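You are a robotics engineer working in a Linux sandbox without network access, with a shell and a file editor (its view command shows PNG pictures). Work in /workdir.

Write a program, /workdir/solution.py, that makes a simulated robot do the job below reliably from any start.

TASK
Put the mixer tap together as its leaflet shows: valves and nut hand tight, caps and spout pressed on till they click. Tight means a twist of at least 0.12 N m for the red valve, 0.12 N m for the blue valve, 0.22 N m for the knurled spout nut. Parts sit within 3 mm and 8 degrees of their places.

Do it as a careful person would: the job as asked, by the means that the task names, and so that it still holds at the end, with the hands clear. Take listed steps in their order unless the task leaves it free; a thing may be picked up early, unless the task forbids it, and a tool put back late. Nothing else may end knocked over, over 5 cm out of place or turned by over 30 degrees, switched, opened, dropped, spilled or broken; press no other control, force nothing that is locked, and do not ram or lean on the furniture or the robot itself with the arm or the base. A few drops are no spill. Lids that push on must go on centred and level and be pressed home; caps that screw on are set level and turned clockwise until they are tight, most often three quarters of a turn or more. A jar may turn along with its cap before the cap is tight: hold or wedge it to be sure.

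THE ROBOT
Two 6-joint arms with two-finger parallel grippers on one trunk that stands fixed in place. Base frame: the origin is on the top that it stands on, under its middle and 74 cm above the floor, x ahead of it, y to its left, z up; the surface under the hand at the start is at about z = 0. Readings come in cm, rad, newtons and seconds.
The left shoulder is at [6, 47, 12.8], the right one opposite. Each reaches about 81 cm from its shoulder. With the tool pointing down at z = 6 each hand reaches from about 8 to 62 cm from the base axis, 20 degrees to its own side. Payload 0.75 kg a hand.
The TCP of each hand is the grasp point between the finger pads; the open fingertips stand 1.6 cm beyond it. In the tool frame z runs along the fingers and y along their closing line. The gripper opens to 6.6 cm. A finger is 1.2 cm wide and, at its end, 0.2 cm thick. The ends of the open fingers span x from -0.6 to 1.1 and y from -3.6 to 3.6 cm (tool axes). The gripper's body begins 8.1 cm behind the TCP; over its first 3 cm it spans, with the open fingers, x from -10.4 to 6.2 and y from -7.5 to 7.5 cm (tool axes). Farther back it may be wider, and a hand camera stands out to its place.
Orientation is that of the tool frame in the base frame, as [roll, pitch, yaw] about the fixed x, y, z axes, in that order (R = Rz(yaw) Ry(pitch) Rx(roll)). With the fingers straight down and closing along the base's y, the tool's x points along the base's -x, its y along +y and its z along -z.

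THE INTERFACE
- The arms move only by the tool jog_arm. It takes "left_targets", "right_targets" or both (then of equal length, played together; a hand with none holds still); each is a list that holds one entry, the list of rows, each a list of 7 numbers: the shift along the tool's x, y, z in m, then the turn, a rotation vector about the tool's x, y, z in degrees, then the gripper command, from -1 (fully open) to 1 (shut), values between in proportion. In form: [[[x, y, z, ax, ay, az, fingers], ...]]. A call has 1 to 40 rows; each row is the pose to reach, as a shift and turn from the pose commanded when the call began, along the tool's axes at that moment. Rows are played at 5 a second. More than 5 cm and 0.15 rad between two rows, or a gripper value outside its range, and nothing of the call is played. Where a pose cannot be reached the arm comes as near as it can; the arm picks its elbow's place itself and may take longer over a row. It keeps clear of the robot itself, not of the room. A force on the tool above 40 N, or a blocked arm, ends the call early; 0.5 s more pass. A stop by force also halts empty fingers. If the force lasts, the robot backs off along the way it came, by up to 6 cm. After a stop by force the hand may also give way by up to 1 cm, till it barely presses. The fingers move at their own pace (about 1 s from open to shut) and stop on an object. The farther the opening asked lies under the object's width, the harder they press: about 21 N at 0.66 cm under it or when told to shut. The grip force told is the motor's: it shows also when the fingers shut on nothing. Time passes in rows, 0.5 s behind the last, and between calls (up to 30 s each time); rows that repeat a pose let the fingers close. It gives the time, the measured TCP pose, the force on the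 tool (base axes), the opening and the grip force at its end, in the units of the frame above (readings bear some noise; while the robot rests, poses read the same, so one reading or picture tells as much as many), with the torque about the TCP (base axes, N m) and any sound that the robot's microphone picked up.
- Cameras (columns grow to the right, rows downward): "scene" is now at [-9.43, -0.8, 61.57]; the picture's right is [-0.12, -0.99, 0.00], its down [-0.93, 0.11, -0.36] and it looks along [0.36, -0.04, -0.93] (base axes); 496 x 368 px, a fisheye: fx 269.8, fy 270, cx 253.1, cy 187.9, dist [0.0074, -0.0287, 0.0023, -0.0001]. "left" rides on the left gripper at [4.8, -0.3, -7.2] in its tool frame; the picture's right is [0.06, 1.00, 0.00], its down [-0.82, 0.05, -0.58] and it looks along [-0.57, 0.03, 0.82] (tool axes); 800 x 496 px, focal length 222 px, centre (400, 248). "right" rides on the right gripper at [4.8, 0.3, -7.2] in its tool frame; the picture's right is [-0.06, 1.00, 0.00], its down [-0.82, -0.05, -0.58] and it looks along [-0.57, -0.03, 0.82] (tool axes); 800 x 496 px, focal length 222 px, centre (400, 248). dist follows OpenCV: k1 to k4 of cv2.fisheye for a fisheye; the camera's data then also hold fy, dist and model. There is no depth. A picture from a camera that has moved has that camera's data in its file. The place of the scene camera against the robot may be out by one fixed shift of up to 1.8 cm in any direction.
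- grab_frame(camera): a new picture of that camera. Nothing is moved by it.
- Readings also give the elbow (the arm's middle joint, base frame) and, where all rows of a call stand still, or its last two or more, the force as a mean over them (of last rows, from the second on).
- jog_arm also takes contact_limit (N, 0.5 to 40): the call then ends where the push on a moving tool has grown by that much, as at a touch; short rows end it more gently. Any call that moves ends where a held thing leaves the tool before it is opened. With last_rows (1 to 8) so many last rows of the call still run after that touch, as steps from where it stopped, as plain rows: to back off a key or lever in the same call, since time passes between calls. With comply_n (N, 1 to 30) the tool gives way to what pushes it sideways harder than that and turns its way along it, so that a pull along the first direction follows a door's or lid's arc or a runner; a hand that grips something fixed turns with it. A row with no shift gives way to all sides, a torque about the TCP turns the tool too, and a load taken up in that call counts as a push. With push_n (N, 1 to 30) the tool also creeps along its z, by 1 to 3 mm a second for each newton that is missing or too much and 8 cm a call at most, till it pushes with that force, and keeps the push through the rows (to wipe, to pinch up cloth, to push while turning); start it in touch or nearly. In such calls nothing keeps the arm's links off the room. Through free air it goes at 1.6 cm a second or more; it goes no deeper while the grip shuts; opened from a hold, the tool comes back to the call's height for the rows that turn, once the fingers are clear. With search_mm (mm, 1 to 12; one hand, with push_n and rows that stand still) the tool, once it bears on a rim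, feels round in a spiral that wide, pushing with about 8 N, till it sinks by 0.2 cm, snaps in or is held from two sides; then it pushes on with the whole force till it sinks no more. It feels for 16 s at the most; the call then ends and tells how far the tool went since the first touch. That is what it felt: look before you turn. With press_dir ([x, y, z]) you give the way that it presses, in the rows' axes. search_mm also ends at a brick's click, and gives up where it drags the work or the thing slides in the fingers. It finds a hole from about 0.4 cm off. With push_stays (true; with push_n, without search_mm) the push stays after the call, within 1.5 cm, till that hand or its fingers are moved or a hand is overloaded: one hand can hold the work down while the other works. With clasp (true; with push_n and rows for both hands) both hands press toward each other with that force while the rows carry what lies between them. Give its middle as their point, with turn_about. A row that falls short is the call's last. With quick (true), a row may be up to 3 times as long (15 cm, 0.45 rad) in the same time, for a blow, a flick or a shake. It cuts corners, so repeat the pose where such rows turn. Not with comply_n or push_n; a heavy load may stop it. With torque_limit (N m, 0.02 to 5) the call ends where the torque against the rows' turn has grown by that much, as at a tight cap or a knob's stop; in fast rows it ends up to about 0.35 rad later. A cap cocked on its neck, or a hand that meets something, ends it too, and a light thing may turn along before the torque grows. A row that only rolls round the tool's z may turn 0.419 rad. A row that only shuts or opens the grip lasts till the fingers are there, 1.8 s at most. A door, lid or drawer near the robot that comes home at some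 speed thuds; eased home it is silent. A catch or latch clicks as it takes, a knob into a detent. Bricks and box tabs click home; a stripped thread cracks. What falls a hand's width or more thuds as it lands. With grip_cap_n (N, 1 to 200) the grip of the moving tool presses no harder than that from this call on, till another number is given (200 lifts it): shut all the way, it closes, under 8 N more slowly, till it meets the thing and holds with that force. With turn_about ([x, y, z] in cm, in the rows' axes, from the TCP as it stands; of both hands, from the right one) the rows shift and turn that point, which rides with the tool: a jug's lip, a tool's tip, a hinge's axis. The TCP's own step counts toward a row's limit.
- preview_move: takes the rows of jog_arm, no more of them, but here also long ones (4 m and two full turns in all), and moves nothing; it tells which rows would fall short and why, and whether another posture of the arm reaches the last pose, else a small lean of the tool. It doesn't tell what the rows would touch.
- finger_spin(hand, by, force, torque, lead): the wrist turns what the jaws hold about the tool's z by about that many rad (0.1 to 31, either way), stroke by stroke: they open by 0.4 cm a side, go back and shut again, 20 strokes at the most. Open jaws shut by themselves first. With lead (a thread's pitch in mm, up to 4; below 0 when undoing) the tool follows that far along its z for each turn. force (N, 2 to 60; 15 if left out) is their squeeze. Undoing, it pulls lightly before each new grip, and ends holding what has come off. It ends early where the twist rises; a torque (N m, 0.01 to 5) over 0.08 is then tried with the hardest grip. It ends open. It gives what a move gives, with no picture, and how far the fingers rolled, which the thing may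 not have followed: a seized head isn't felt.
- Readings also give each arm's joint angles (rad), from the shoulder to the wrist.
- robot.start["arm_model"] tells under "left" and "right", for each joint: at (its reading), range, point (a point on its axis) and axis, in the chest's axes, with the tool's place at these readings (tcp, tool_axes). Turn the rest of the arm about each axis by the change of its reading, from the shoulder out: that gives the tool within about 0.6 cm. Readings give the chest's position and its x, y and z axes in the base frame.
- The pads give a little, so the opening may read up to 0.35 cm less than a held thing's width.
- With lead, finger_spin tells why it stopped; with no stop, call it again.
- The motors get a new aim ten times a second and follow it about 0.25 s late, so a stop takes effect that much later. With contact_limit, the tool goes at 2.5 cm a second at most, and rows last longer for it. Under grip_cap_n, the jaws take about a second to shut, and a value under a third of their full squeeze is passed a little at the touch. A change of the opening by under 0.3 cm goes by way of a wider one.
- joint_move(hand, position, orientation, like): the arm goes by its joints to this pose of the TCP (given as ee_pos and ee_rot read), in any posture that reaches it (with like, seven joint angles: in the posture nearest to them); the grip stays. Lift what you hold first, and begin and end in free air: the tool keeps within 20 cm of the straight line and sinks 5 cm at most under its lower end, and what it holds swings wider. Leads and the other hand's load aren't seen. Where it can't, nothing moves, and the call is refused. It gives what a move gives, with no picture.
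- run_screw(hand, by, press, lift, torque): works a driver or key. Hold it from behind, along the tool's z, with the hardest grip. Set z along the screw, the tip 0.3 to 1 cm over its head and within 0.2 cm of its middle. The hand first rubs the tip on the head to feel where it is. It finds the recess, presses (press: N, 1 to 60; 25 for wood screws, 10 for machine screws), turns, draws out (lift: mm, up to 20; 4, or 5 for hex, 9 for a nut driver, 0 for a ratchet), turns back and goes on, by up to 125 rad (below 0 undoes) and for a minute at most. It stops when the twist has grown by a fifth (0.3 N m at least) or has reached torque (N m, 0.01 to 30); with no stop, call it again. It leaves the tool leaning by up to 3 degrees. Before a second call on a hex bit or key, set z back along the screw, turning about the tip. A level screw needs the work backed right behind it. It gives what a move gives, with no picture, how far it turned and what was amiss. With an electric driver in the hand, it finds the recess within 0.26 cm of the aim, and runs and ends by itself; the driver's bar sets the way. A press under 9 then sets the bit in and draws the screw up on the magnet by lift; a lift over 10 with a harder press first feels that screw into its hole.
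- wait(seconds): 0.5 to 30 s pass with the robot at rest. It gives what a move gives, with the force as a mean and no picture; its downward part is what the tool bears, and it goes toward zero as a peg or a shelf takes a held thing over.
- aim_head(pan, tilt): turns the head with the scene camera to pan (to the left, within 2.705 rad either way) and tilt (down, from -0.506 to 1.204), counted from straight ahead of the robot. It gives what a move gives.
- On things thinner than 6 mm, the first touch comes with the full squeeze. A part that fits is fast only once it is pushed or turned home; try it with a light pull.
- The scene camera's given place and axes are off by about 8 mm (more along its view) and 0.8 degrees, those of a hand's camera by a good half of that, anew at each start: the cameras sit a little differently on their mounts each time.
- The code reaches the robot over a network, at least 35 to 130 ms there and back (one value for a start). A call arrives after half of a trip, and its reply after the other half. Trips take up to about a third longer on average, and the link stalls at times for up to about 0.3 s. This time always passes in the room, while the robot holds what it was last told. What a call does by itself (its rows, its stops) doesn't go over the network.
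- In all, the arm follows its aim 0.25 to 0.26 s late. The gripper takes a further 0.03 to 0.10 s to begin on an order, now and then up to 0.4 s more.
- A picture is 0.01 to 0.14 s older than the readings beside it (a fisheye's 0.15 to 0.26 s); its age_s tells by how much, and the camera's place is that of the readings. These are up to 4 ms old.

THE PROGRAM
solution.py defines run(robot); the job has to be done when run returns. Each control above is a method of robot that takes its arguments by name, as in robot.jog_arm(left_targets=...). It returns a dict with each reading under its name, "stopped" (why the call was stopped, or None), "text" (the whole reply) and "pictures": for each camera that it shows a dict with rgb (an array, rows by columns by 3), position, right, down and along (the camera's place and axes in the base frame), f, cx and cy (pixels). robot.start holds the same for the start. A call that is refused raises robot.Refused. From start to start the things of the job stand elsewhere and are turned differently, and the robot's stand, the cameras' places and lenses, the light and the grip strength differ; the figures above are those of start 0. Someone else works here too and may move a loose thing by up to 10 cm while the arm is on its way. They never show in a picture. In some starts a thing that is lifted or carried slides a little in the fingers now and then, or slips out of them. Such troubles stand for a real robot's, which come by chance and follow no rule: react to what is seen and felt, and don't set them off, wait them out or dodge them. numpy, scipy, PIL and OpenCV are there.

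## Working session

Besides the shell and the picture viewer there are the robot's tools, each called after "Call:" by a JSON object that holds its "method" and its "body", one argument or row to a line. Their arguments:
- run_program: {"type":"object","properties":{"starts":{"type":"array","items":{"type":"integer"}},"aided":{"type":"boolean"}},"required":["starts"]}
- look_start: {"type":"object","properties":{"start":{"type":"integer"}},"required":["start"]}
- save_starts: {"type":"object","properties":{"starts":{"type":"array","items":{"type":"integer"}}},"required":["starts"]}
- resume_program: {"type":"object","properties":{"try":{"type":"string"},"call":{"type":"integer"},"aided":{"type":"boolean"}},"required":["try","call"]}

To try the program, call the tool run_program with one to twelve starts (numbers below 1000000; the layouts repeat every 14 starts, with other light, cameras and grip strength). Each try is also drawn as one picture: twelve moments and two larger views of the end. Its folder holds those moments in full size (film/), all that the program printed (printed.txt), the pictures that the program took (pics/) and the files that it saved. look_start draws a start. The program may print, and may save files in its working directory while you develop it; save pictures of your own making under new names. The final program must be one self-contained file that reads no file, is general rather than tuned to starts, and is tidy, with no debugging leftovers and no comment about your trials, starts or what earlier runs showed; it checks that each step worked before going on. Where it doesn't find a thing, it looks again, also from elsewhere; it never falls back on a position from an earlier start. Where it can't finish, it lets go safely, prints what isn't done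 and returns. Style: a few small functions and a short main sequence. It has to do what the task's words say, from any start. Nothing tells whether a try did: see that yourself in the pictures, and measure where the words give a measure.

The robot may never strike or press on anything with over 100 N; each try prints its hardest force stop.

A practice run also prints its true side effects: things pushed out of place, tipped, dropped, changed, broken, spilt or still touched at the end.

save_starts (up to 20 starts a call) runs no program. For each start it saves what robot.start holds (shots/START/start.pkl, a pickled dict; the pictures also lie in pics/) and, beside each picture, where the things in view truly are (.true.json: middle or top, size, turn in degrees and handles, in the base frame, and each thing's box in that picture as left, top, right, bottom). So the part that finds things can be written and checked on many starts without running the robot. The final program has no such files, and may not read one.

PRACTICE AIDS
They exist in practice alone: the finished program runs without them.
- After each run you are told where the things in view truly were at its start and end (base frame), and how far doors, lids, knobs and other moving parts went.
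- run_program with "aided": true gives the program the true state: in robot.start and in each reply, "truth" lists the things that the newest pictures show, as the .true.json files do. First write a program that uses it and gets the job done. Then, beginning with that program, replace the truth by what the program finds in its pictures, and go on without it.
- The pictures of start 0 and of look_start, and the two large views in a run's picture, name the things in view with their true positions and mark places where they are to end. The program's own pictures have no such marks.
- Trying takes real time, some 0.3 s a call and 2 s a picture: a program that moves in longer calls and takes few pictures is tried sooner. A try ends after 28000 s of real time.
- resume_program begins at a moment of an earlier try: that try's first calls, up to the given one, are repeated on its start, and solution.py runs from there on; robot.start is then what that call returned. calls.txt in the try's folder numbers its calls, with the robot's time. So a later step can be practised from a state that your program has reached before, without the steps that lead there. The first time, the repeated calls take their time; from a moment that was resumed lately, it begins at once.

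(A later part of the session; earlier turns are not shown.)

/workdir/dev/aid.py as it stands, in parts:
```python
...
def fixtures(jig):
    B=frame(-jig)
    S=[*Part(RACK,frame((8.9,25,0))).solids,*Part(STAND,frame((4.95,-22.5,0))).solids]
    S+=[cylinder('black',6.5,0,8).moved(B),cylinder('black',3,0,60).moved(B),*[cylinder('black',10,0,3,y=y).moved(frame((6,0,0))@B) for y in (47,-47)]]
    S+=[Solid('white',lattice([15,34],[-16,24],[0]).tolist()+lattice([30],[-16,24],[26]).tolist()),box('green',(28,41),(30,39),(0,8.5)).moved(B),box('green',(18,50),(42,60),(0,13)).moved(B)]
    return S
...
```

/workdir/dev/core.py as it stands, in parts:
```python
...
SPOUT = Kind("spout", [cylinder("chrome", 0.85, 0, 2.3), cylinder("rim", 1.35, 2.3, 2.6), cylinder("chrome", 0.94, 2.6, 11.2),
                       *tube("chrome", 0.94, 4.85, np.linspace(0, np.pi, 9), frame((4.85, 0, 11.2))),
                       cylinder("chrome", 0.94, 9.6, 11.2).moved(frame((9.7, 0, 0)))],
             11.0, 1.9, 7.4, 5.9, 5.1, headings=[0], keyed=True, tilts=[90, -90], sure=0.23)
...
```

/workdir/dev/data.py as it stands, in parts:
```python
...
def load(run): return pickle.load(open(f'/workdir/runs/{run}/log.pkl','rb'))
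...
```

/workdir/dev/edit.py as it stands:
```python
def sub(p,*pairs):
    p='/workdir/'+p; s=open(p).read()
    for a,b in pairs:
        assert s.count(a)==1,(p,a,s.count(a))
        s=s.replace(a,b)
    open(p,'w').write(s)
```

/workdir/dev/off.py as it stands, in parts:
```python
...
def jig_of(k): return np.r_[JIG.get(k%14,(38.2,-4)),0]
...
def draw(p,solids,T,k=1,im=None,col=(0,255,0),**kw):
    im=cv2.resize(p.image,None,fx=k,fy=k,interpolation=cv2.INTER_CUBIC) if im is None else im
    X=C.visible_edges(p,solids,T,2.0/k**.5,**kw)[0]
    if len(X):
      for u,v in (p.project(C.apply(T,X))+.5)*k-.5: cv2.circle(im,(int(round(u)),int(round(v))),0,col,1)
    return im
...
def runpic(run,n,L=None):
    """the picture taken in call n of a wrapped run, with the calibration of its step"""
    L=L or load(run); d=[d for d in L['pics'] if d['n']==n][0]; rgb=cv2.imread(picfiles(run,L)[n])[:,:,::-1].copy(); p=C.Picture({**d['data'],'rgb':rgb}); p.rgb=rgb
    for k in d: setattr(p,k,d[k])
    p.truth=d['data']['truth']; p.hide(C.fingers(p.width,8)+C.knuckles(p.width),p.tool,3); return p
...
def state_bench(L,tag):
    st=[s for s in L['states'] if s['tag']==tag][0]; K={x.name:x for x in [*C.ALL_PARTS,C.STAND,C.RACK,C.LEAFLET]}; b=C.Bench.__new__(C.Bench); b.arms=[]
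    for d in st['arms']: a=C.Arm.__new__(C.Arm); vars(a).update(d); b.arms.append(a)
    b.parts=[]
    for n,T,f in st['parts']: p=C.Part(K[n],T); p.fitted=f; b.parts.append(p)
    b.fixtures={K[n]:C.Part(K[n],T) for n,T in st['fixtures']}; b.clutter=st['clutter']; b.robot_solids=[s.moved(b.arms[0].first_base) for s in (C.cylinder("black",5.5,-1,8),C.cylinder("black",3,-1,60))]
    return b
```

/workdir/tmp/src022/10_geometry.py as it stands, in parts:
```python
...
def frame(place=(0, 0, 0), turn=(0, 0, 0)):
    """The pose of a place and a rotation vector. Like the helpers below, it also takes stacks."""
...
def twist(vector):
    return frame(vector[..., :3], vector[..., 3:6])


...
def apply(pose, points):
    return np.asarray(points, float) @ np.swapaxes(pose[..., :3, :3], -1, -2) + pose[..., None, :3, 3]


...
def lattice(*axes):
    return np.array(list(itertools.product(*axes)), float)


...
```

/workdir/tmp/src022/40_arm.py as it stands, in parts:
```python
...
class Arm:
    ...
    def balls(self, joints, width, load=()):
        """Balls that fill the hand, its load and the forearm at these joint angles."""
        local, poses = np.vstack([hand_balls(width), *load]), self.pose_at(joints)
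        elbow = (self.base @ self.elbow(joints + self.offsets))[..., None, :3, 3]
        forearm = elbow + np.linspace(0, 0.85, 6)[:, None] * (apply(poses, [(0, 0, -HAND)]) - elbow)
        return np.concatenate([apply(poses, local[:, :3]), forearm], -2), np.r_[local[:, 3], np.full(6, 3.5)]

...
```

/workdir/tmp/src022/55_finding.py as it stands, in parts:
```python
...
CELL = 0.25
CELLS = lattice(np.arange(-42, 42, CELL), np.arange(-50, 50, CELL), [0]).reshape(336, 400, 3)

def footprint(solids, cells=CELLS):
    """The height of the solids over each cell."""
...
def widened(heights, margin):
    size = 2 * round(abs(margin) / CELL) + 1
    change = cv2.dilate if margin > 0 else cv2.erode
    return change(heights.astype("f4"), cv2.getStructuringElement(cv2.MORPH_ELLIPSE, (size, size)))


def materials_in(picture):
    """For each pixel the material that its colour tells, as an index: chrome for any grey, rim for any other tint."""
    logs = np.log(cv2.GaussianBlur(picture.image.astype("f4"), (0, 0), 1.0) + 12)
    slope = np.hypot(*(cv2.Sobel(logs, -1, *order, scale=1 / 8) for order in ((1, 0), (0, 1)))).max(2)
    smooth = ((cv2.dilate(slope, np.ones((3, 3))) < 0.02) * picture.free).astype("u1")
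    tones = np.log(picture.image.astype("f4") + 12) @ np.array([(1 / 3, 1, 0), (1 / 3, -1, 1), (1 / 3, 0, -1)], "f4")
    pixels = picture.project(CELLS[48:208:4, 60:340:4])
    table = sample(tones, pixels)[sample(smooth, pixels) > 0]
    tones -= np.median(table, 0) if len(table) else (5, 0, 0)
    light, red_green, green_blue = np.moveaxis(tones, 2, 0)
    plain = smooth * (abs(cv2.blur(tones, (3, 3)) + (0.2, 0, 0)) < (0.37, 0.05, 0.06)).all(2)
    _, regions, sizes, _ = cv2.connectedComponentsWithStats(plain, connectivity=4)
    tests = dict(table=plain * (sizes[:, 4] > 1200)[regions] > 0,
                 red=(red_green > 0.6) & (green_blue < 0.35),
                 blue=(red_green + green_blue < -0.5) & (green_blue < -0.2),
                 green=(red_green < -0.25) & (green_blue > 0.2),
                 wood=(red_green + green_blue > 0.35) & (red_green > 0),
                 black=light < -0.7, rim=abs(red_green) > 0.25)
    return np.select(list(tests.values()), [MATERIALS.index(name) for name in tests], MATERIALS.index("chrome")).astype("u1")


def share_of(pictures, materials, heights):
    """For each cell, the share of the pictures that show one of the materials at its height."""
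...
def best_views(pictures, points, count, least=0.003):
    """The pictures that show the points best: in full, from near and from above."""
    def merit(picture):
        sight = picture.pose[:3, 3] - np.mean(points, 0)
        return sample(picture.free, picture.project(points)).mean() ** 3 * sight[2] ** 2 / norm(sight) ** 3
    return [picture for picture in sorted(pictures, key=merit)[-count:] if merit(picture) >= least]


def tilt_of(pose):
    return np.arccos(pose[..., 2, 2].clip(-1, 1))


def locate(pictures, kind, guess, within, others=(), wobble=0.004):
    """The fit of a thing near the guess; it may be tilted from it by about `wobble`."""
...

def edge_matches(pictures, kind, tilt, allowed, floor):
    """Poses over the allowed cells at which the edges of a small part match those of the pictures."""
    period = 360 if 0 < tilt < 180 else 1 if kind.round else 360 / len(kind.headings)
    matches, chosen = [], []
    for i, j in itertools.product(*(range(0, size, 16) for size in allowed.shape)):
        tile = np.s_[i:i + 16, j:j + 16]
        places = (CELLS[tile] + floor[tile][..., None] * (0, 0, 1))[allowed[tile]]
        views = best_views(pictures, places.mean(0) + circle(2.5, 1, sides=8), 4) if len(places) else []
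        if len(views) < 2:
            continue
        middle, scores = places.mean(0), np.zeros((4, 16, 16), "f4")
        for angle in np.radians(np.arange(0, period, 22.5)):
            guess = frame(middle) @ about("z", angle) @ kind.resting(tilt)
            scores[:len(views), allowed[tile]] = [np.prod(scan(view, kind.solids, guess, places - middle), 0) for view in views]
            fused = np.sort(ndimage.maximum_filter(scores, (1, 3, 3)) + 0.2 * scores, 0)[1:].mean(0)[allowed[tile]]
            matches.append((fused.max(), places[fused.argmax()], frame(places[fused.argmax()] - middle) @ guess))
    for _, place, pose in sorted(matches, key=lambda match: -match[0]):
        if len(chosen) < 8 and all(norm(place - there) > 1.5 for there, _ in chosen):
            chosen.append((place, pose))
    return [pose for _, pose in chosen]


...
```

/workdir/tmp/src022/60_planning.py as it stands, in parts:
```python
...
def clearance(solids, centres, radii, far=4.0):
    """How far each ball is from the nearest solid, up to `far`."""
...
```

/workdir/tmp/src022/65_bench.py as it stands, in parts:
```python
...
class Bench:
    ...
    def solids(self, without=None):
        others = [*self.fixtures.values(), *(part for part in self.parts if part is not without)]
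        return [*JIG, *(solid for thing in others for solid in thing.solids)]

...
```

View /workdir/tmp/q.png

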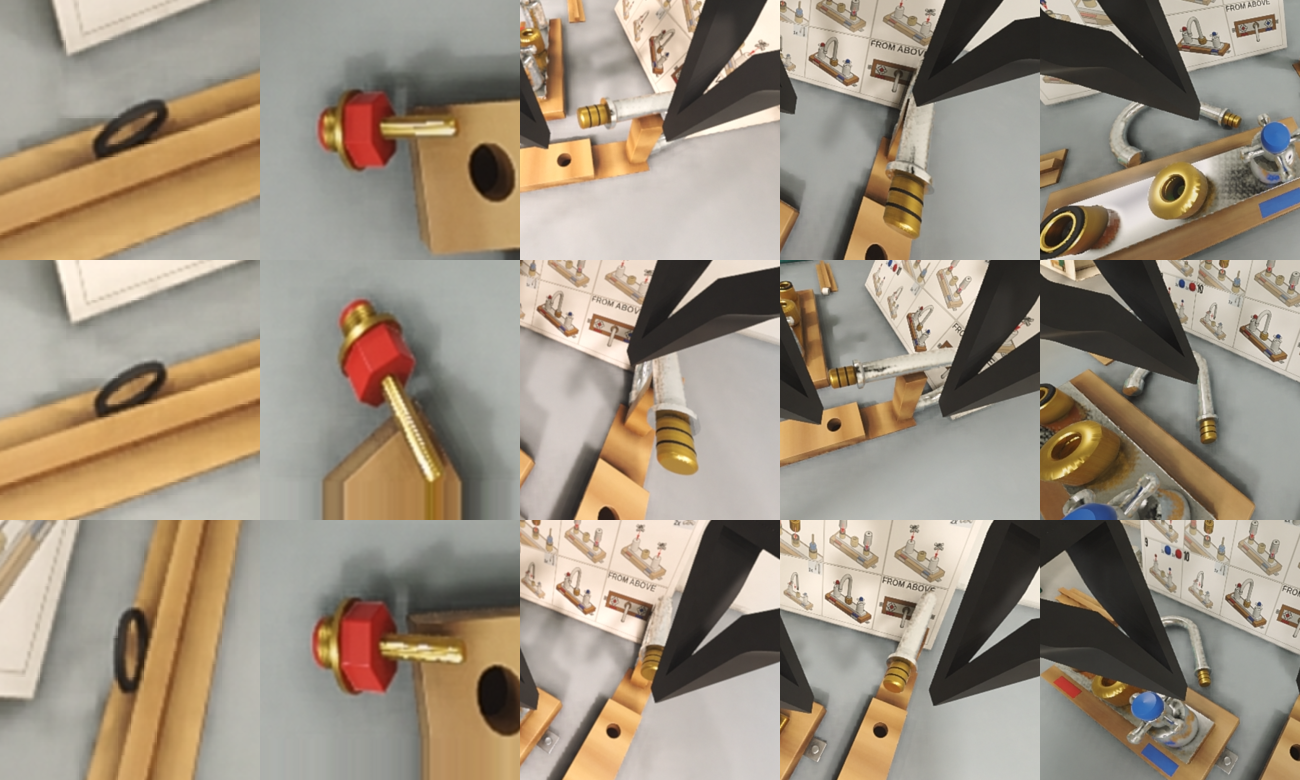

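```bash
cd /workdir; cp -r src tmp/src022b; cd dev; cat edit.py; cat ../build.sh; cat offs.py offr.py offsp.py; grep -v " tap \| down \| width " ../runs/022_start64/notes.txt | awk '$1+0>=3063' | cut -c1-160 | head -30
```

```text
def sub(p,*pairs):
    p='/workdir/'+p; s=open(p).read()
    for a,b in pairs:
        assert s.count(a)==1,(p,a,s.count(a))
        s=s.replace(a,b)
    open(p,'w').write(s)
#!/bin/bash
cd /workdir && cat src/*.py > dev/core.py && python -c "import sys; sys.path.insert(0,'dev'); import core" && wc -l dev/core.py
python dev/lint.py dev/core.py
"""offline: the survey of wrapped runs against the truth"""
from off import *
from core import *
import collections
C.note=lambda *a:None
KINDS={'cover plate':PLATE,'valve seat':SEAT,'flow limiter':LIMITER,'seal ring':RING,'red valve':RED_VALVE,'blue valve':BLUE_VALVE,'knurled spout nut':NUT,'valve shroud':SHROUD,'cross handle':HANDLE,'red index cap':RED_CAP,'blue index cap':BLUE_CAP,'swan neck spout':SPOUT}
def survey(run):
    L=load(run); b=state_bench(L,'plate+0'); A={a.name:a for a in b.arms}; P=logpics(run,'survey')
    for p in P: p.arm=A[p.hand]; p.pose=p.arm.pose_at(p.joints)@p.arm.mount
    J=jig_of(int(run.split('start')[1])); T=collections.defaultdict(set)
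    for p in P:
        for t in p.truth or []:
            if t['name'] in KINDS: T[KINDS[t['name']]].add(tuple(np.array(t['centre'])-J))
    return b,P,T
if __name__=='__main__':
  for run in sys.argv[1:]:
    t0=time.time(); b,P,T=survey(run); old=b.fixtures; b.parts,b.fixtures,b.clutter=[],{},[]; Q=collections.defaultdict(list); s0=Bench.sightings
    def sg(s,pictures,kind,fallen):
        F=s0(s,pictures,kind,fallen)
        for f in F:
            c=apply(f.pose,[(kind.points.min(0)+kind.points.max(0))/2])[0]; Q[kind].append((f.quality,min([norm((c-t)[:2]) for t in T[kind]] or [9])<.8,c))
        return F
    Bench.sightings=sg; b.take_stock(P,False); Bench.sightings=s0
    bad=[(p.kind.name,p.pose[:2,3].round(1)) for p in b.parts if min(norm((apply(p.pose,[(p.kind.points.min(0)+p.kind.points.max(0))/2])[0]-t)[:2]) for t in T[p.kind] or [np.full(3,99.)])>.8]
    tight=[f'{k.name.split()[-1]} {min([q for q,ok,c in v if ok] or [0]):.2f}/{max([q for q,ok,c in v if not ok] or [0]):.2f}' for k,v in Q.items() if min([q for q,ok,c in v if ok] or [0])-max([q for q,ok,c in v if not ok] or [0])<.12]
    print(run,'%.0fs'%(time.time()-t0),'missing',[k.name for k in b.missing()],'wrong',bad,'fixtures',np.array([norm((old[k].pose-b.fixtures[k].pose)[:3,3]) for k in old]),*tight,flush=True)
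"""offline: plans for fallen parts"""
from off import *
from core import *
C.note=lambda *a:None
rng=np.random.default_rng(0)
def show(l): return '%s%.1f tilt%.0f z%.1f'%(l.arm.name[0],l.cost,np.degrees(tilt_of(l.goal)),apply(l.goal,kind.points)[:,2].min()) if l.arm else 'none'
for run,tag,kind,tilts in [('021_start42','nut+0',NUT,(180,90)),('021_start45','valve+9',RED_VALVE,(104,104)),('021_start45','shroud-9',SHROUD,(180,91)),('021_start52','cap-9',BLUE_CAP,(180,90)),('021_start52','seat-9',SEAT,(90,)),('021_start42','spout+0',SPOUT,(90,-90,90)),('021_start45','spout+0',SPOUT,(90,-90,-90)),('021_start52','spout+0',SPOUT,(90,-90))]:
    L=load(run); b=state_bench(L,tag); part=[p for p in b.parts if p.kind is kind and not p.fitted][0]
    for a in b.arms: a.failures=[]
    for tilt in tilts:
        while True:
            pose=frame((rng.uniform(-25,10),rng.uniform(-35,25),0))@about('z',rng.uniform(0,7))@kind.resting(tilt)
            if clearance(b.obstacles(part),apply(pose,kind.balls[:,:3]),0.).min()>1: break
        part.put(pose); out=[]; t0=time.time(); ways=onto_tap(kind,frame((0,0,kind.seat))@about('z',np.pi*(kind is SPOUT)))
        for _ in range(3):
            then=ways if kind is SPOUT else None
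            if kind is SPOUT:
                l=best_leg(b,part,ways); out.append('tap '+show(l)+(' hand %.0f'%np.degrees(tilt_of(about('x',np.pi)@l.hold)) if l.arm else ''))
                if l.cost<20 or _: break
            spot=free_spot(b,part); leg=Leg(np.inf,None,None,None) if then else best_leg(b,part,onto_table(kind,spot)); s=show(leg)
            if leg.cost>4: leg=min(leg,onto_side(b,part,spot,then or onto_table(kind,spot)),key=lambda l:l.cost); s+=' / '+show(leg)
            out.append(s)
            if not leg.arm or tilt_of(leg.goal)<.8: break
            part.put(up(-apply(leg.goal,kind.points)[:,2].min())@leg.goal)
        print(kind.name,tilt,pose[:2,3].round(),' -> '.join(out),'%.0fs'%(time.time()-t0),flush=True)
from offs import *
run=sys.argv[1]; L=load(run); J=jig_of(int(run.split('start')[1])); ims=[]
for n in map(int,sys.argv[2:]):
    p=runpic(run,n,L); pivot=p.tool@frame(PAD); yaw=np.arctan2(-p.tool[1,0],-p.tool[0,0]); lean=tilt_of(about('x',np.pi)@p.tool)
    prior=frame(pivot[:3,3]-(0,0,11+.35*lean-.1))@about('z',yaw)
    t=[t for t in p.truth if 'swan' in t['name']][0]; print(n,'lean',np.degrees(lean),t['centre']-J,t['tilt'],t['foot_top_z'])
    F=[Fit([p],SPOUT.solids,pivot@about('y',a)@inv(pivot)@prior,(.2,.06,.15,.01,.04,.01),(8,6,4,3,2,2),pivot=pivot) for a in np.linspace(-.15,.15,11)]
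    for f in F: print('   %.3f'%f.quality,f.count,'swivel %.1f'%np.degrees(untwist(inv(prior)@f.pose)[4]),'foot',f.pose[:3,3].round(2),'top %.2f'%apply(f.pose,SPOUT.points)[:,2].max())
    f=max(F,key=lambda f:f.quality); X=apply(f.pose,[(0,0,3)])[0]
    ims.append(np.vstack([crop(p,X,36,6),crop(p,X,36,6,draw(p,SPOUT.solids,f.pose,6))]))
save(np.hstack(ims),'a') if False else cv2.imwrite('/workdir/tmp/a.png',np.hstack(ims)[:,:,::-1])
3063 5484s spout+0: DROP spout [4.46 -17.22 27.76] | true [6.80 -3.80 -1.60] tilt 112 yaw 52.00
3063 5484s spout+0: TROUBLE practice drop
3077 5502s spout+0: found spout 0.37 [6.47 -7.41 1.35] 90.06
3181 5693s spout+0: LEG 317.46 right [6.47 -7.41 1.35] 120.06
3181 5693s spout+0: to table 2.09 right [-21.54 -14.60 1.52] 92.06
3184 5713s spout+0: located 0.28 [-1.01 -0.61 0.15]
3187 5716s spout+0: located 0.34 [0.49 -0.05 -0.16]
3192 5722s spout+0: grip 1.83 [-0.11 0.00 -0.07]
3196 5730s spout+0: hold 0.25 225 [0.07 -0.07 -0.09 0.25 -0.65 0.45] | true [-20.50 -3.80 1.80] tilt 92 yaw 79.00
3202 5741s spout+0: located 0.34 [0.08 0.23 -0.08]
3204 5743s spout+0: located 0.36 [-0.04 -0.01 -0.04]
3209 5749s spout+0: grip 1.79 [0.11 0.00 -0.04]
3213 5758s spout+0: hold 0.30 225 [-0.04 -0.03 -0.02 -0.14 0.88 0.24] | true [-4.70 2.30 10.10] tilt 1 yaw -92.00
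3217 5764s spout+0: hop [-0.09 0.22 7.05] | true [-4.80 0.30 8.20] tilt 1 yaw -92.00
3218 5765s spout+0: step [0.04 0.07 6.24] | true [-4.90 0.20 7.30] tilt 1 yaw -93.00
3219 5766s spout+0: step [0.03 0.12 5.75] | true [-4.80 0.20 6.90] tilt 0 yaw -93.00
3220 5768s spout+0: press  | true [-4.80 0.20 5.20] tilt 0 yaw -92.00
3221 5770s spout+0: press snap | true [-4.70 0.20 5.10] tilt 0 yaw -93.00
3228 5779s spout+0: seen 0.17 [-0.03 -0.18 0.17 1.67 1.49 1.22] | true [-3.30 3.90 4.60] tilt 4 yaw -140.00
3232 5782s spout+0: seen 0.18 [-0.03 -0.29 1.18 1.24 1.46 48.31] | true [-3.30 3.90 4.60] tilt 4 yaw -140.00
3232 5782s spout+0: TROUBLE the spout does not sit on its place
3238 5791s spout+0: seen 0.17 [0.22 0.16 2.35 0.62 -0.47 -1.29] | true [-3.30 3.90 4.60] tilt 4 yaw -140.00
3242 5793s spout+0: seen 0.17 [-0.02 -0.11 1.09 1.49 1.23 51.67] | true [-3.30 3.90 4.60] tilt 4 yaw -140.00
3254 5815s spout+0: found spout 0.24 [13.47 25.87 1.34] 90.01
3363 6028s spout+0: seen 0.17 [-0.01 -0.16 1.07 0.98 -0.29 -0.37] | true [-0.90 -3.90 4.60] tilt 4 yaw -170.00
3367 6031s spout+0: seen 0.17 [0.01 -0.22 1.03 -0.13 -0.46 48.34] | true [-0.90 -3.90 4.60] tilt 4 yaw -170.00
3379 6052s spout+0: found spout 0.31 [20.28 8.61 1.37] 90.01
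3483 6247s spout+0: LEG 402.80 left [20.28 8.61 1.37] 56.01
3483 6247s spout+0: to table 403.28 left [-24.54 30.60 1.27] 88.01
3483 6247s spout+0: TROUBLE no hand can get at the spout
```

```bash
cd /workdir/dev; export OMP_NUM_THREADS=1 OPENBLAS_NUM_THREADS=1; python - <<'E'
from edit import sub
sub('src/55_finding.py',
('''CELLS = lattice(np.arange(-42, 42, CELL), np.arange(-50, 50, CELL), [0]).reshape(336, 400, 3)''',
 '''CELLS = lattice(np.arange(-42, 42, CELL), np.arange(-70, 70, CELL), [0]).reshape(336, 560, 3)'''),
('CELLS[48:208:4, 60:340:4]','CELLS[48:208:4, 140:420:4]'),
('''def edge_matches(''','''def volume_matches(pictures, kind, known):
    """Poses at which a large chrome part, leaning in any way, fills room that the pictures show to be taken."""
    random, heights, covered = np.random.default_rng(0), np.arange(0, 15, 0.5), widened(footprint(known), 0.5)
    taken = np.stack([(share_of(pictures, ["chrome", "black"], z) ** 2 * (z > covered))[::2, ::2] for z in heights], -1)
    points = random.uniform(kind.points.min(0) - 2, kind.points.max(0) + 2, (4000, 3))
    gaps = clearance(kind.solids, points, 0.0)
    inner, outer = points[gaps < -0.2][:50], points[abs(gaps - 1.6) < 0.4][:50]

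    def filled(poses, probes):
        cells = np.moveaxis(apply(poses, probes) - CELLS[0, 0], -1, 0) / (2 * CELL)
        return ndimage.map_coordinates(taken, cells, order=1).mean(-1)

    seeds = np.argwhere(taken > 0.6) * 2 * CELL + CELLS[0, 0]
    if not len(seeds):
        return []
    turns = Rotation.random(60000, random).as_rotvec()
    poses = frame(random.choice(seeds, len(turns)), turns) @ frame(-random.choice(inner, len(turns)))
    for spread in 1.0, 0.7, 0.4, 0.2, 0:
        best, scores = [], filled(poses, inner) - 0.7 * filled(poses, outer)
        for pose in poses[np.argsort(-scores)[:3000]]:
            if len(best) < 24 and all(norm(apply(pose - other, inner), axis=1).mean() > 2 for other in best):
                best.append(pose)
        changes = twist(random.normal(size=(400, 1, 6)) * spread * np.array([1, 1, 1, 0.2, 0.2, 0.2]))
        poses = (best @ frame(inner.mean(0)) @ changes @ frame(-inner.mean(0))).reshape(-1, 4, 4)
    return best[:8]


def edge_matches('''))
E
cd ..; ./build.sh; cd dev; cat > offl.py <<'E'
"""offline: leaning things"""
from offs import *
def pics_of(run,n0,n1,tag):
    L=load(run); b=state_bench(L,tag); P=[runpic(run,d['n'],L) for d in L['pics'] if n0<=d['n']<=n1]
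    for p in P: p.materials=materials_in(p)
    return L,b,P
def truth_of(P,run,name):
    J=jig_of(int(run.split('start')[1])); return {(tuple((np.array(t['centre'])-J).round(1).tolist()),t['tilt']) for p in P for t in p.truth if t['name']==name}
def mid(kind,T): return apply(T,[(kind.points.min(0)+kind.points.max(0))/2])[0]
if __name__=='__main__':
  for run,n0,n1 in ('022_start56',1030,1043),('022_start56',1044,1094),('022_start65',2600,2614),('022_start65',2615,2665),('022_start64',3064,3078),('022_start55',948,961):
    L,b,P=pics_of(run,n0,n1,'spout+0'); b.parts=[p for p in b.parts if p.kind is not SPOUT]; t0=time.time()
    G=volume_matches(P,SPOUT,b.solids()); print(run,len(P),truth_of(P,run,'swan neck spout'),'%.0fs'%(time.time()-t0))
    for g in G:
        V=best_views(P,apply(g,SPOUT.balls[:,:3]),5,0); f=locate(V,SPOUT,g,1.0,b.solids(),.1)
        print('   ',mid(SPOUT,g),'%.0f'%np.degrees(tilt_of(g)),'->',mid(SPOUT,f.pose),'%.0f q%.2f n%d'%(np.degrees(tilt_of(f.pose)),f.quality,f.count))
E
python offl.py
```

```text
1660 dev/core.py
unused global volume_matches
022_start56 6 {((15.7, -21.9, 6.6), 99)} 7s
    [18.33 -7.36  8.41] 117 -> [18.72 -7.87  8.47] 118 q0.16 n661
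    [18.35 -6.49  7.99] 98 -> [19.14 -5.61  8.02] 96 q0.20 n633
    [18.33 -8.14  7.71] 89 -> [17.92 -7.61  7.72] 90 q0.16 n736
    [18.09 -9.52  9.3 ] 115 -> [17.55 -9.72  9.37] 114 q0.15 n698
    [18.47  2.51  6.81] 88 -> [19.65  3.36  6.87] 90 q0.18 n457
    [18.36 -0.73  7.17] 83 -> [19.48 -0.36  7.21] 84 q0.18 n527
    [ 17.81 -12.51   9.55] 79 -> [ 16.92 -12.62   9.46] 79 q0.16 n632
    [18.19 -2.71  8.33] 90 -> [19.15 -2.55  8.38] 90 q0.18 n614
022_start56 24 {((15.7, -21.9, 6.6), 99)} 14s
    [33.2  52.96  2.02] 95 -> [32.13 53.74  2.01] 95 q0.15 n319
    [33.72 54.35  1.52] 92 -> [32.66 55.35  1.49] 94 q0.11 n320
    [-32.5   65.36   1.18] 87 -> [-33.3   66.38   1.19] 88 q0.08 n138
    [36.9  22.81  8.14] 166 -> [36.28 22.3   8.21] 168 q0.08 n320
    [33.52 51.48  2.65] 102 -> [33.28 50.79  2.67] 103 q0.13 n296
    [17.18 59.44 13.3 ] 86 -> [17.7  59.14 13.31] 86 q0.17 n321
    [16.84 59.42 13.19] 86 -> [16.95 59.7  13.22] 85 q0.14 n346
    [ 25.15 -60.88   2.77] 57 -> [ 25.27 -60.28   2.77] 57 q0.13 n224
022_start65 6 {((14.9, -22.4, 6.7), 93)} 8s
    [ 18.31 -11.86   8.05] 80 -> [ 19.36 -12.89   8.07] 79 q0.18 n764
    [-13.45  -8.1    6.77] 138 -> [-14.39  -9.03   6.76] 138 q0.12 n94
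    [18.3  -9.18  7.29] 79 -> [17.39 -8.17  7.27] 79 q0.17 n665
    [-13.22  -5.69   6.12] 133 -> [-12.56  -6.75   6.08] 133 q0.09 n158
    [-13.31  -7.5    6.91] 138 -> [-13.24  -6.94   6.93] 138 q0.10 n136
    [ 16.37 -13.31   8.79] 93 -> [ 16.03 -13.56   8.76] 93 q0.17 n777
    [ 18.17 -16.79   6.19] 27 -> [ 19.   -17.83   6.28] 28 q0.17 n664
    [ 33.67 -31.71   5.97] 120 -> [ 32.74 -31.92   6.01] 120 q0.13 n197
022_start65 24 {((14.9, -22.4, 6.7), 93)} 12s
    [33.94 25.67  1.56] 92 -> [33.21 24.92  1.68] 93 q0.13 n417
    [40.6  -4.73  3.17] 41 -> [41.35 -4.86  3.17] 41 q0.00 n0
    [15.29 63.17  8.53] 151 -> [15.91 64.    8.59] 150 q0.21 n322
    [40.25 -7.28  3.52] 39 -> [39.52 -6.53  3.52] 39 q0.00 n0
    [40.68 -9.78  4.23] 37 -> [ 39.83 -10.4    4.23] 37 q0.00 n0
    [15.73 61.49  7.76] 150 -> [16.8  62.4   7.77] 150 q0.29 n305
    [24.96 64.27  1.26] 91 -> [24.94 65.21  1.28] 91 q0.17 n384
    [40.57 -0.81  7.66] 145 -> [41.22  0.19  7.66] 145 q0.00 n0
022_start64 6 {((9.0, 2.3, 1.2), 92)} 3s
    [8.44 1.94 1.75] 96 -> [9.14 2.13 1.7 ] 97 q0.26 n533
    [14.36 11.06  2.04] 71 -> [14.56 11.21  2.05] 72 q0.16 n279
    [ 18.15 -11.84   7.9 ] 93 -> [ 17.35 -11.89   7.98] 92 q0.16 n795
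    [18.7   0.26  7.16] 82 -> [19.77 -0.61  7.15] 82 q0.21 n611
    [8.34 1.62 1.27] 86 -> [8.9  1.81 1.23] 89 q0.30 n526
    [14.28  9.44  2.63] 81 -> [14.98  8.76  2.69] 82 q0.19 n343
    [18.25 -8.08  8.63] 99 -> [18.97 -9.04  8.65] 99 q0.17 n722
    [17.91 -5.83  8.08] 87 -> [18.5  -5.    8.07] 88 q0.22 n702
022_start55 6 {((11.8, -11.1, 1.2), 92)} 4s
    [ 10.83 -11.45   1.47] 83 -> [ 11.15 -11.31   1.4 ] 85 q0.30 n729
    [ 12.39 -10.87   1.21] 87 -> [ 13.11 -10.98   1.23] 88 q0.29 n673
    [ 10.46 -13.3    1.32] 85 -> [ 10.07 -14.03   1.42] 93 q0.30 n731
    [ 35.75 -13.62   7.08] 145 -> [ 36.57 -12.52   7.09] 146 q0.03 n196
    [ 10.02 -14.18   3.76] 90 -> [  9.45 -15.03   3.69] 92 q0.23 n758
    [ 21.91 -15.11   7.48] 28 -> [ 21.77 -14.6    7.47] 28 q0.13 n607
    [ 10.31 -11.89   2.31] 65 -> [ 10.65 -12.03   2.23] 66 q0.23 n751
    [ 35.22 -15.8    5.93] 132 -> [ 34.76 -15.33   5.92] 129 q0.05 n261
```

```bash
cd /workdir/dev; export OMP_NUM_THREADS=1 OPENBLAS_NUM_THREADS=1; cat > offq.py <<'E'
from offl import *
L,b,P=pics_of('022_start56',1030,1043,'spout+0'); b.parts=[p for p in b.parts if p.kind is not SPOUT]
pal=np.array([COLOURS[m] or dict(black=(0,0,0),bore=(0,0,0),chrome=(255,0,255),rim=(0,255,255))[m] for m in MATERIALS],'u1')
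ims=[]
for p in P:
    im=draw(p,b.fixtures[LEAFLET].solids,np.eye(4)); ims.append(cv2.resize(np.hstack([im,pal[p.materials]*p.free[...,None]])[::-1,::-1],None,fx=.5,fy=.5,interpolation=cv2.INTER_AREA))
cv2.imwrite('/workdir/tmp/q.png',np.vstack([np.hstack(ims[i:i+2]) for i in (0,2,4)])[:,:,::-1])
E
python offq.py
```

```text
(no output)
```

View /workdir/tmp/q.png

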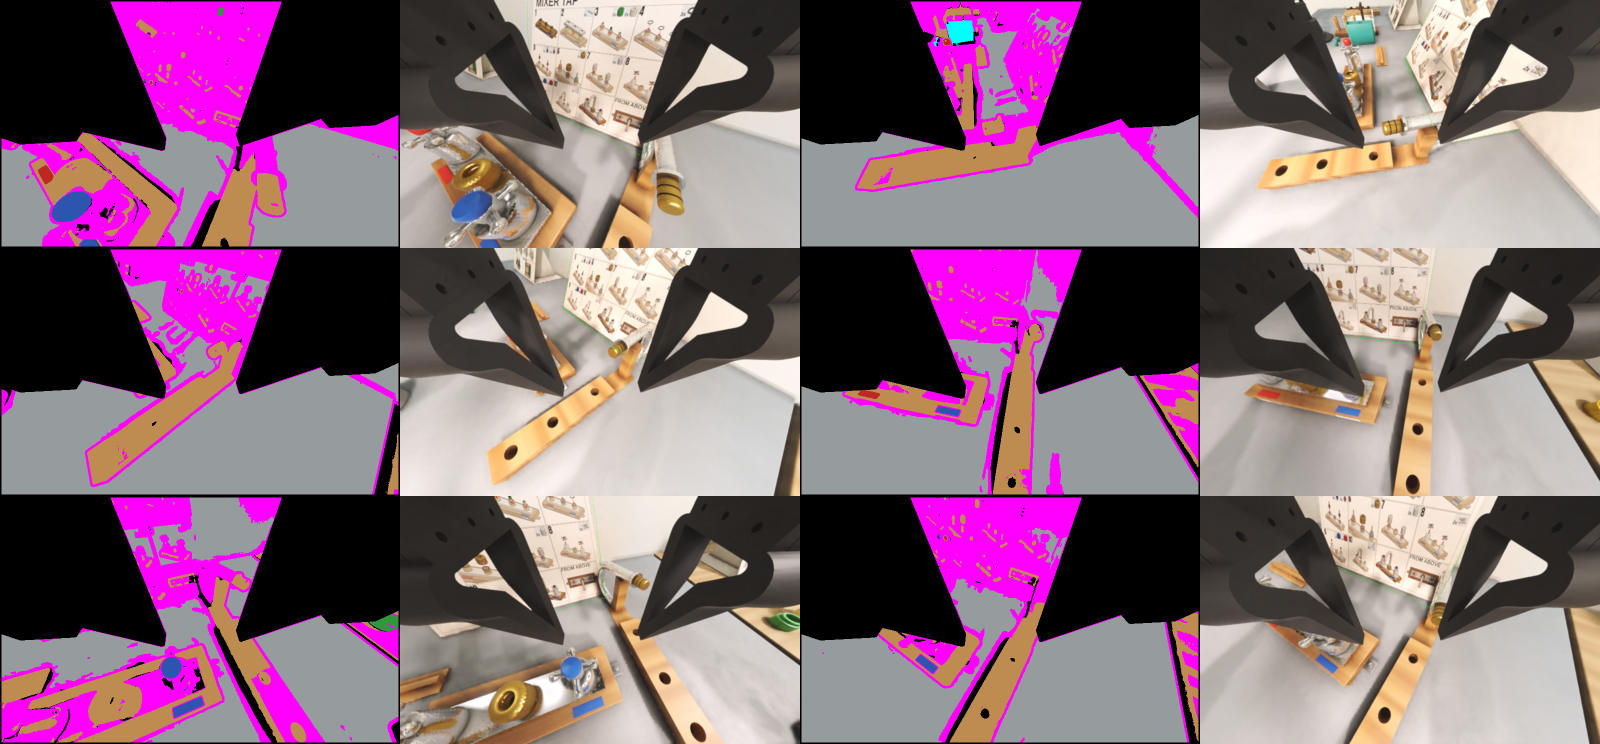

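```bash
cd /workdir; f(){ awk -v a=$2 -v b=$3 '$1+0>=a && $1+0<=b' runs/$1/notes.txt | grep -v " tap \| located \| down \| width " | cut -c1-150 | head -$4; }; f 020_start33 85 190 40; cd dev; cat > offq.py <<'E'
from offs import *
for run,n in ('020_start30',317),('020_start33',117),('020_start33',144),('020_start38',590),('021_start44',299),('021_start49',584),('022_start60',796),('022_start61',438),('022_start61',2176):
    L=load(run); J=jig_of(int(run.split('start')[1])); c=L['calls'][n]; h=[k.split('_')[0] for k in c['kw'] if k.endswith('targets')][0]
    g=next(m for m in range(n,0,-1) if L['calls'][m]['r'].get(h+'_grasp_force',0)<3 and m<n)
    print(run,c['tag'],'at',np.array(c['r'][h+'_ee_pos'])-J,'from',np.array(L['calls'][g]['r'][h+'_ee_pos'])-J,'calls since',n-g,'rows',len(c['kw'][h+'_targets'][0]),'dt %.1f'%(c['r']['time']-L['calls'][n-1]['r']['time']))
E
python offq.py
```

```text
85 172s plate+0: grip 2.30 [-0.07 0.00 -0.21]
88 175s plate+0: hold 0.53 111 [-0.01 -0.01 0.06 -0.14 -0.57 0.01] | true [-22.20 3.00 2.20] tilt 0 yaw 165.00
92 181s plate+0: LEG 1.26 right [-18.99 4.69 0.17] 0.11
104 196s plate+0: LEG 1.62 right [-20.17 4.08 0.12] 0.08
115 212s plate+0: grip 5.19 [-0.02 0.00 -0.03]
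117 216s plate+0: TROUBLE the right hand lost what it held
131 236s plate+0: found cover plate 0.49 [-17.82 -0.54 0.13] 0.07
131 236s plate+0: LEG 3.10 left [-17.82 -0.54 0.13] 18.07
142 259s plate+0: grip 5.16 [0.40 0.00 -0.02]
144 262s plate+0: TROUBLE the left hand lost what it held
161 290s plate+0: found cover plate 0.51 [-17.80 -0.33 0.08] 0.15
161 290s plate+0: LEG 3.19 right [-17.80 -0.33 0.08] 18.14
171 307s plate+0: grip 5.15 [0.05 0.00 -0.18]
176 318s plate+0: hold 0.59 264 [-0.01 -0.00 0.10 -0.11 -0.43 0.18] | true [0.00 2.30 8.50] tilt 0 yaw 90.00
182 325s plate+0: hop [-0.02 0.09 4.52] | true [0.00 -0.10 4.40] tilt 1 yaw 90.00
183 326s plate+0: step [0.05 0.27 3.84] | true [0.10 0.10 3.90] tilt 0 yaw 90.00
184 327s plate+0: step [0.03 0.21 3.40] | true [0.00 0.00 3.50] tilt 1 yaw 90.00
185 328s plate+0: step [0.03 0.22 2.99] | true [0.10 0.00 3.10] tilt 0 yaw 90.00
186 329s plate+0: step [0.00 0.13 2.39] | true [0.00 -0.10 2.50] tilt 0 yaw 90.00
020_start30 valve+9 at [-11.29 -34.65  16.22] from [-11.64 -35.25   3.94] calls since 3 rows 23 dt 2.1
020_start33 plate+0 at [-19.83   3.55  12.15] from [-21.01   3.33   1.76] calls since 3 rows 23 dt 2.2
020_start33 plate+0 at [-17.21  -0.76   7.06] from [-17.29  -0.61   4.09] calls since 1 rows 18 dt 1.2
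020_start38 shroud-9 at [-3.82 16.5  20.73] from [-3.7  17.42  5.35] calls since 3 rows 19 dt 2.3
021_start44 valve+9 at [-11.53 -34.92  16.13] from [-11.77 -35.27   3.82] calls since 3 rows 23 dt 2.2
021_start49 nut+0 at [ 15.6  -32.57  21.13] from [ 15.6  -32.92   2.39] calls since 3 rows 23 dt 2.0
022_start60 handle-9 at [-3.66 31.63  4.61] from [-3.86 31.7   4.26] calls since 1 rows 17 dt 0.8
022_start61 valve+9 at [-21.3   -4.67  13.45] from [-22.62  -5.     3.7 ] calls since 3 rows 23 dt 2.1
022_start61 shroud-9 at [-12.33   6.74   6.91] from [-12.44   6.56   4.87] calls since 2 rows 4 dt 2.2
```

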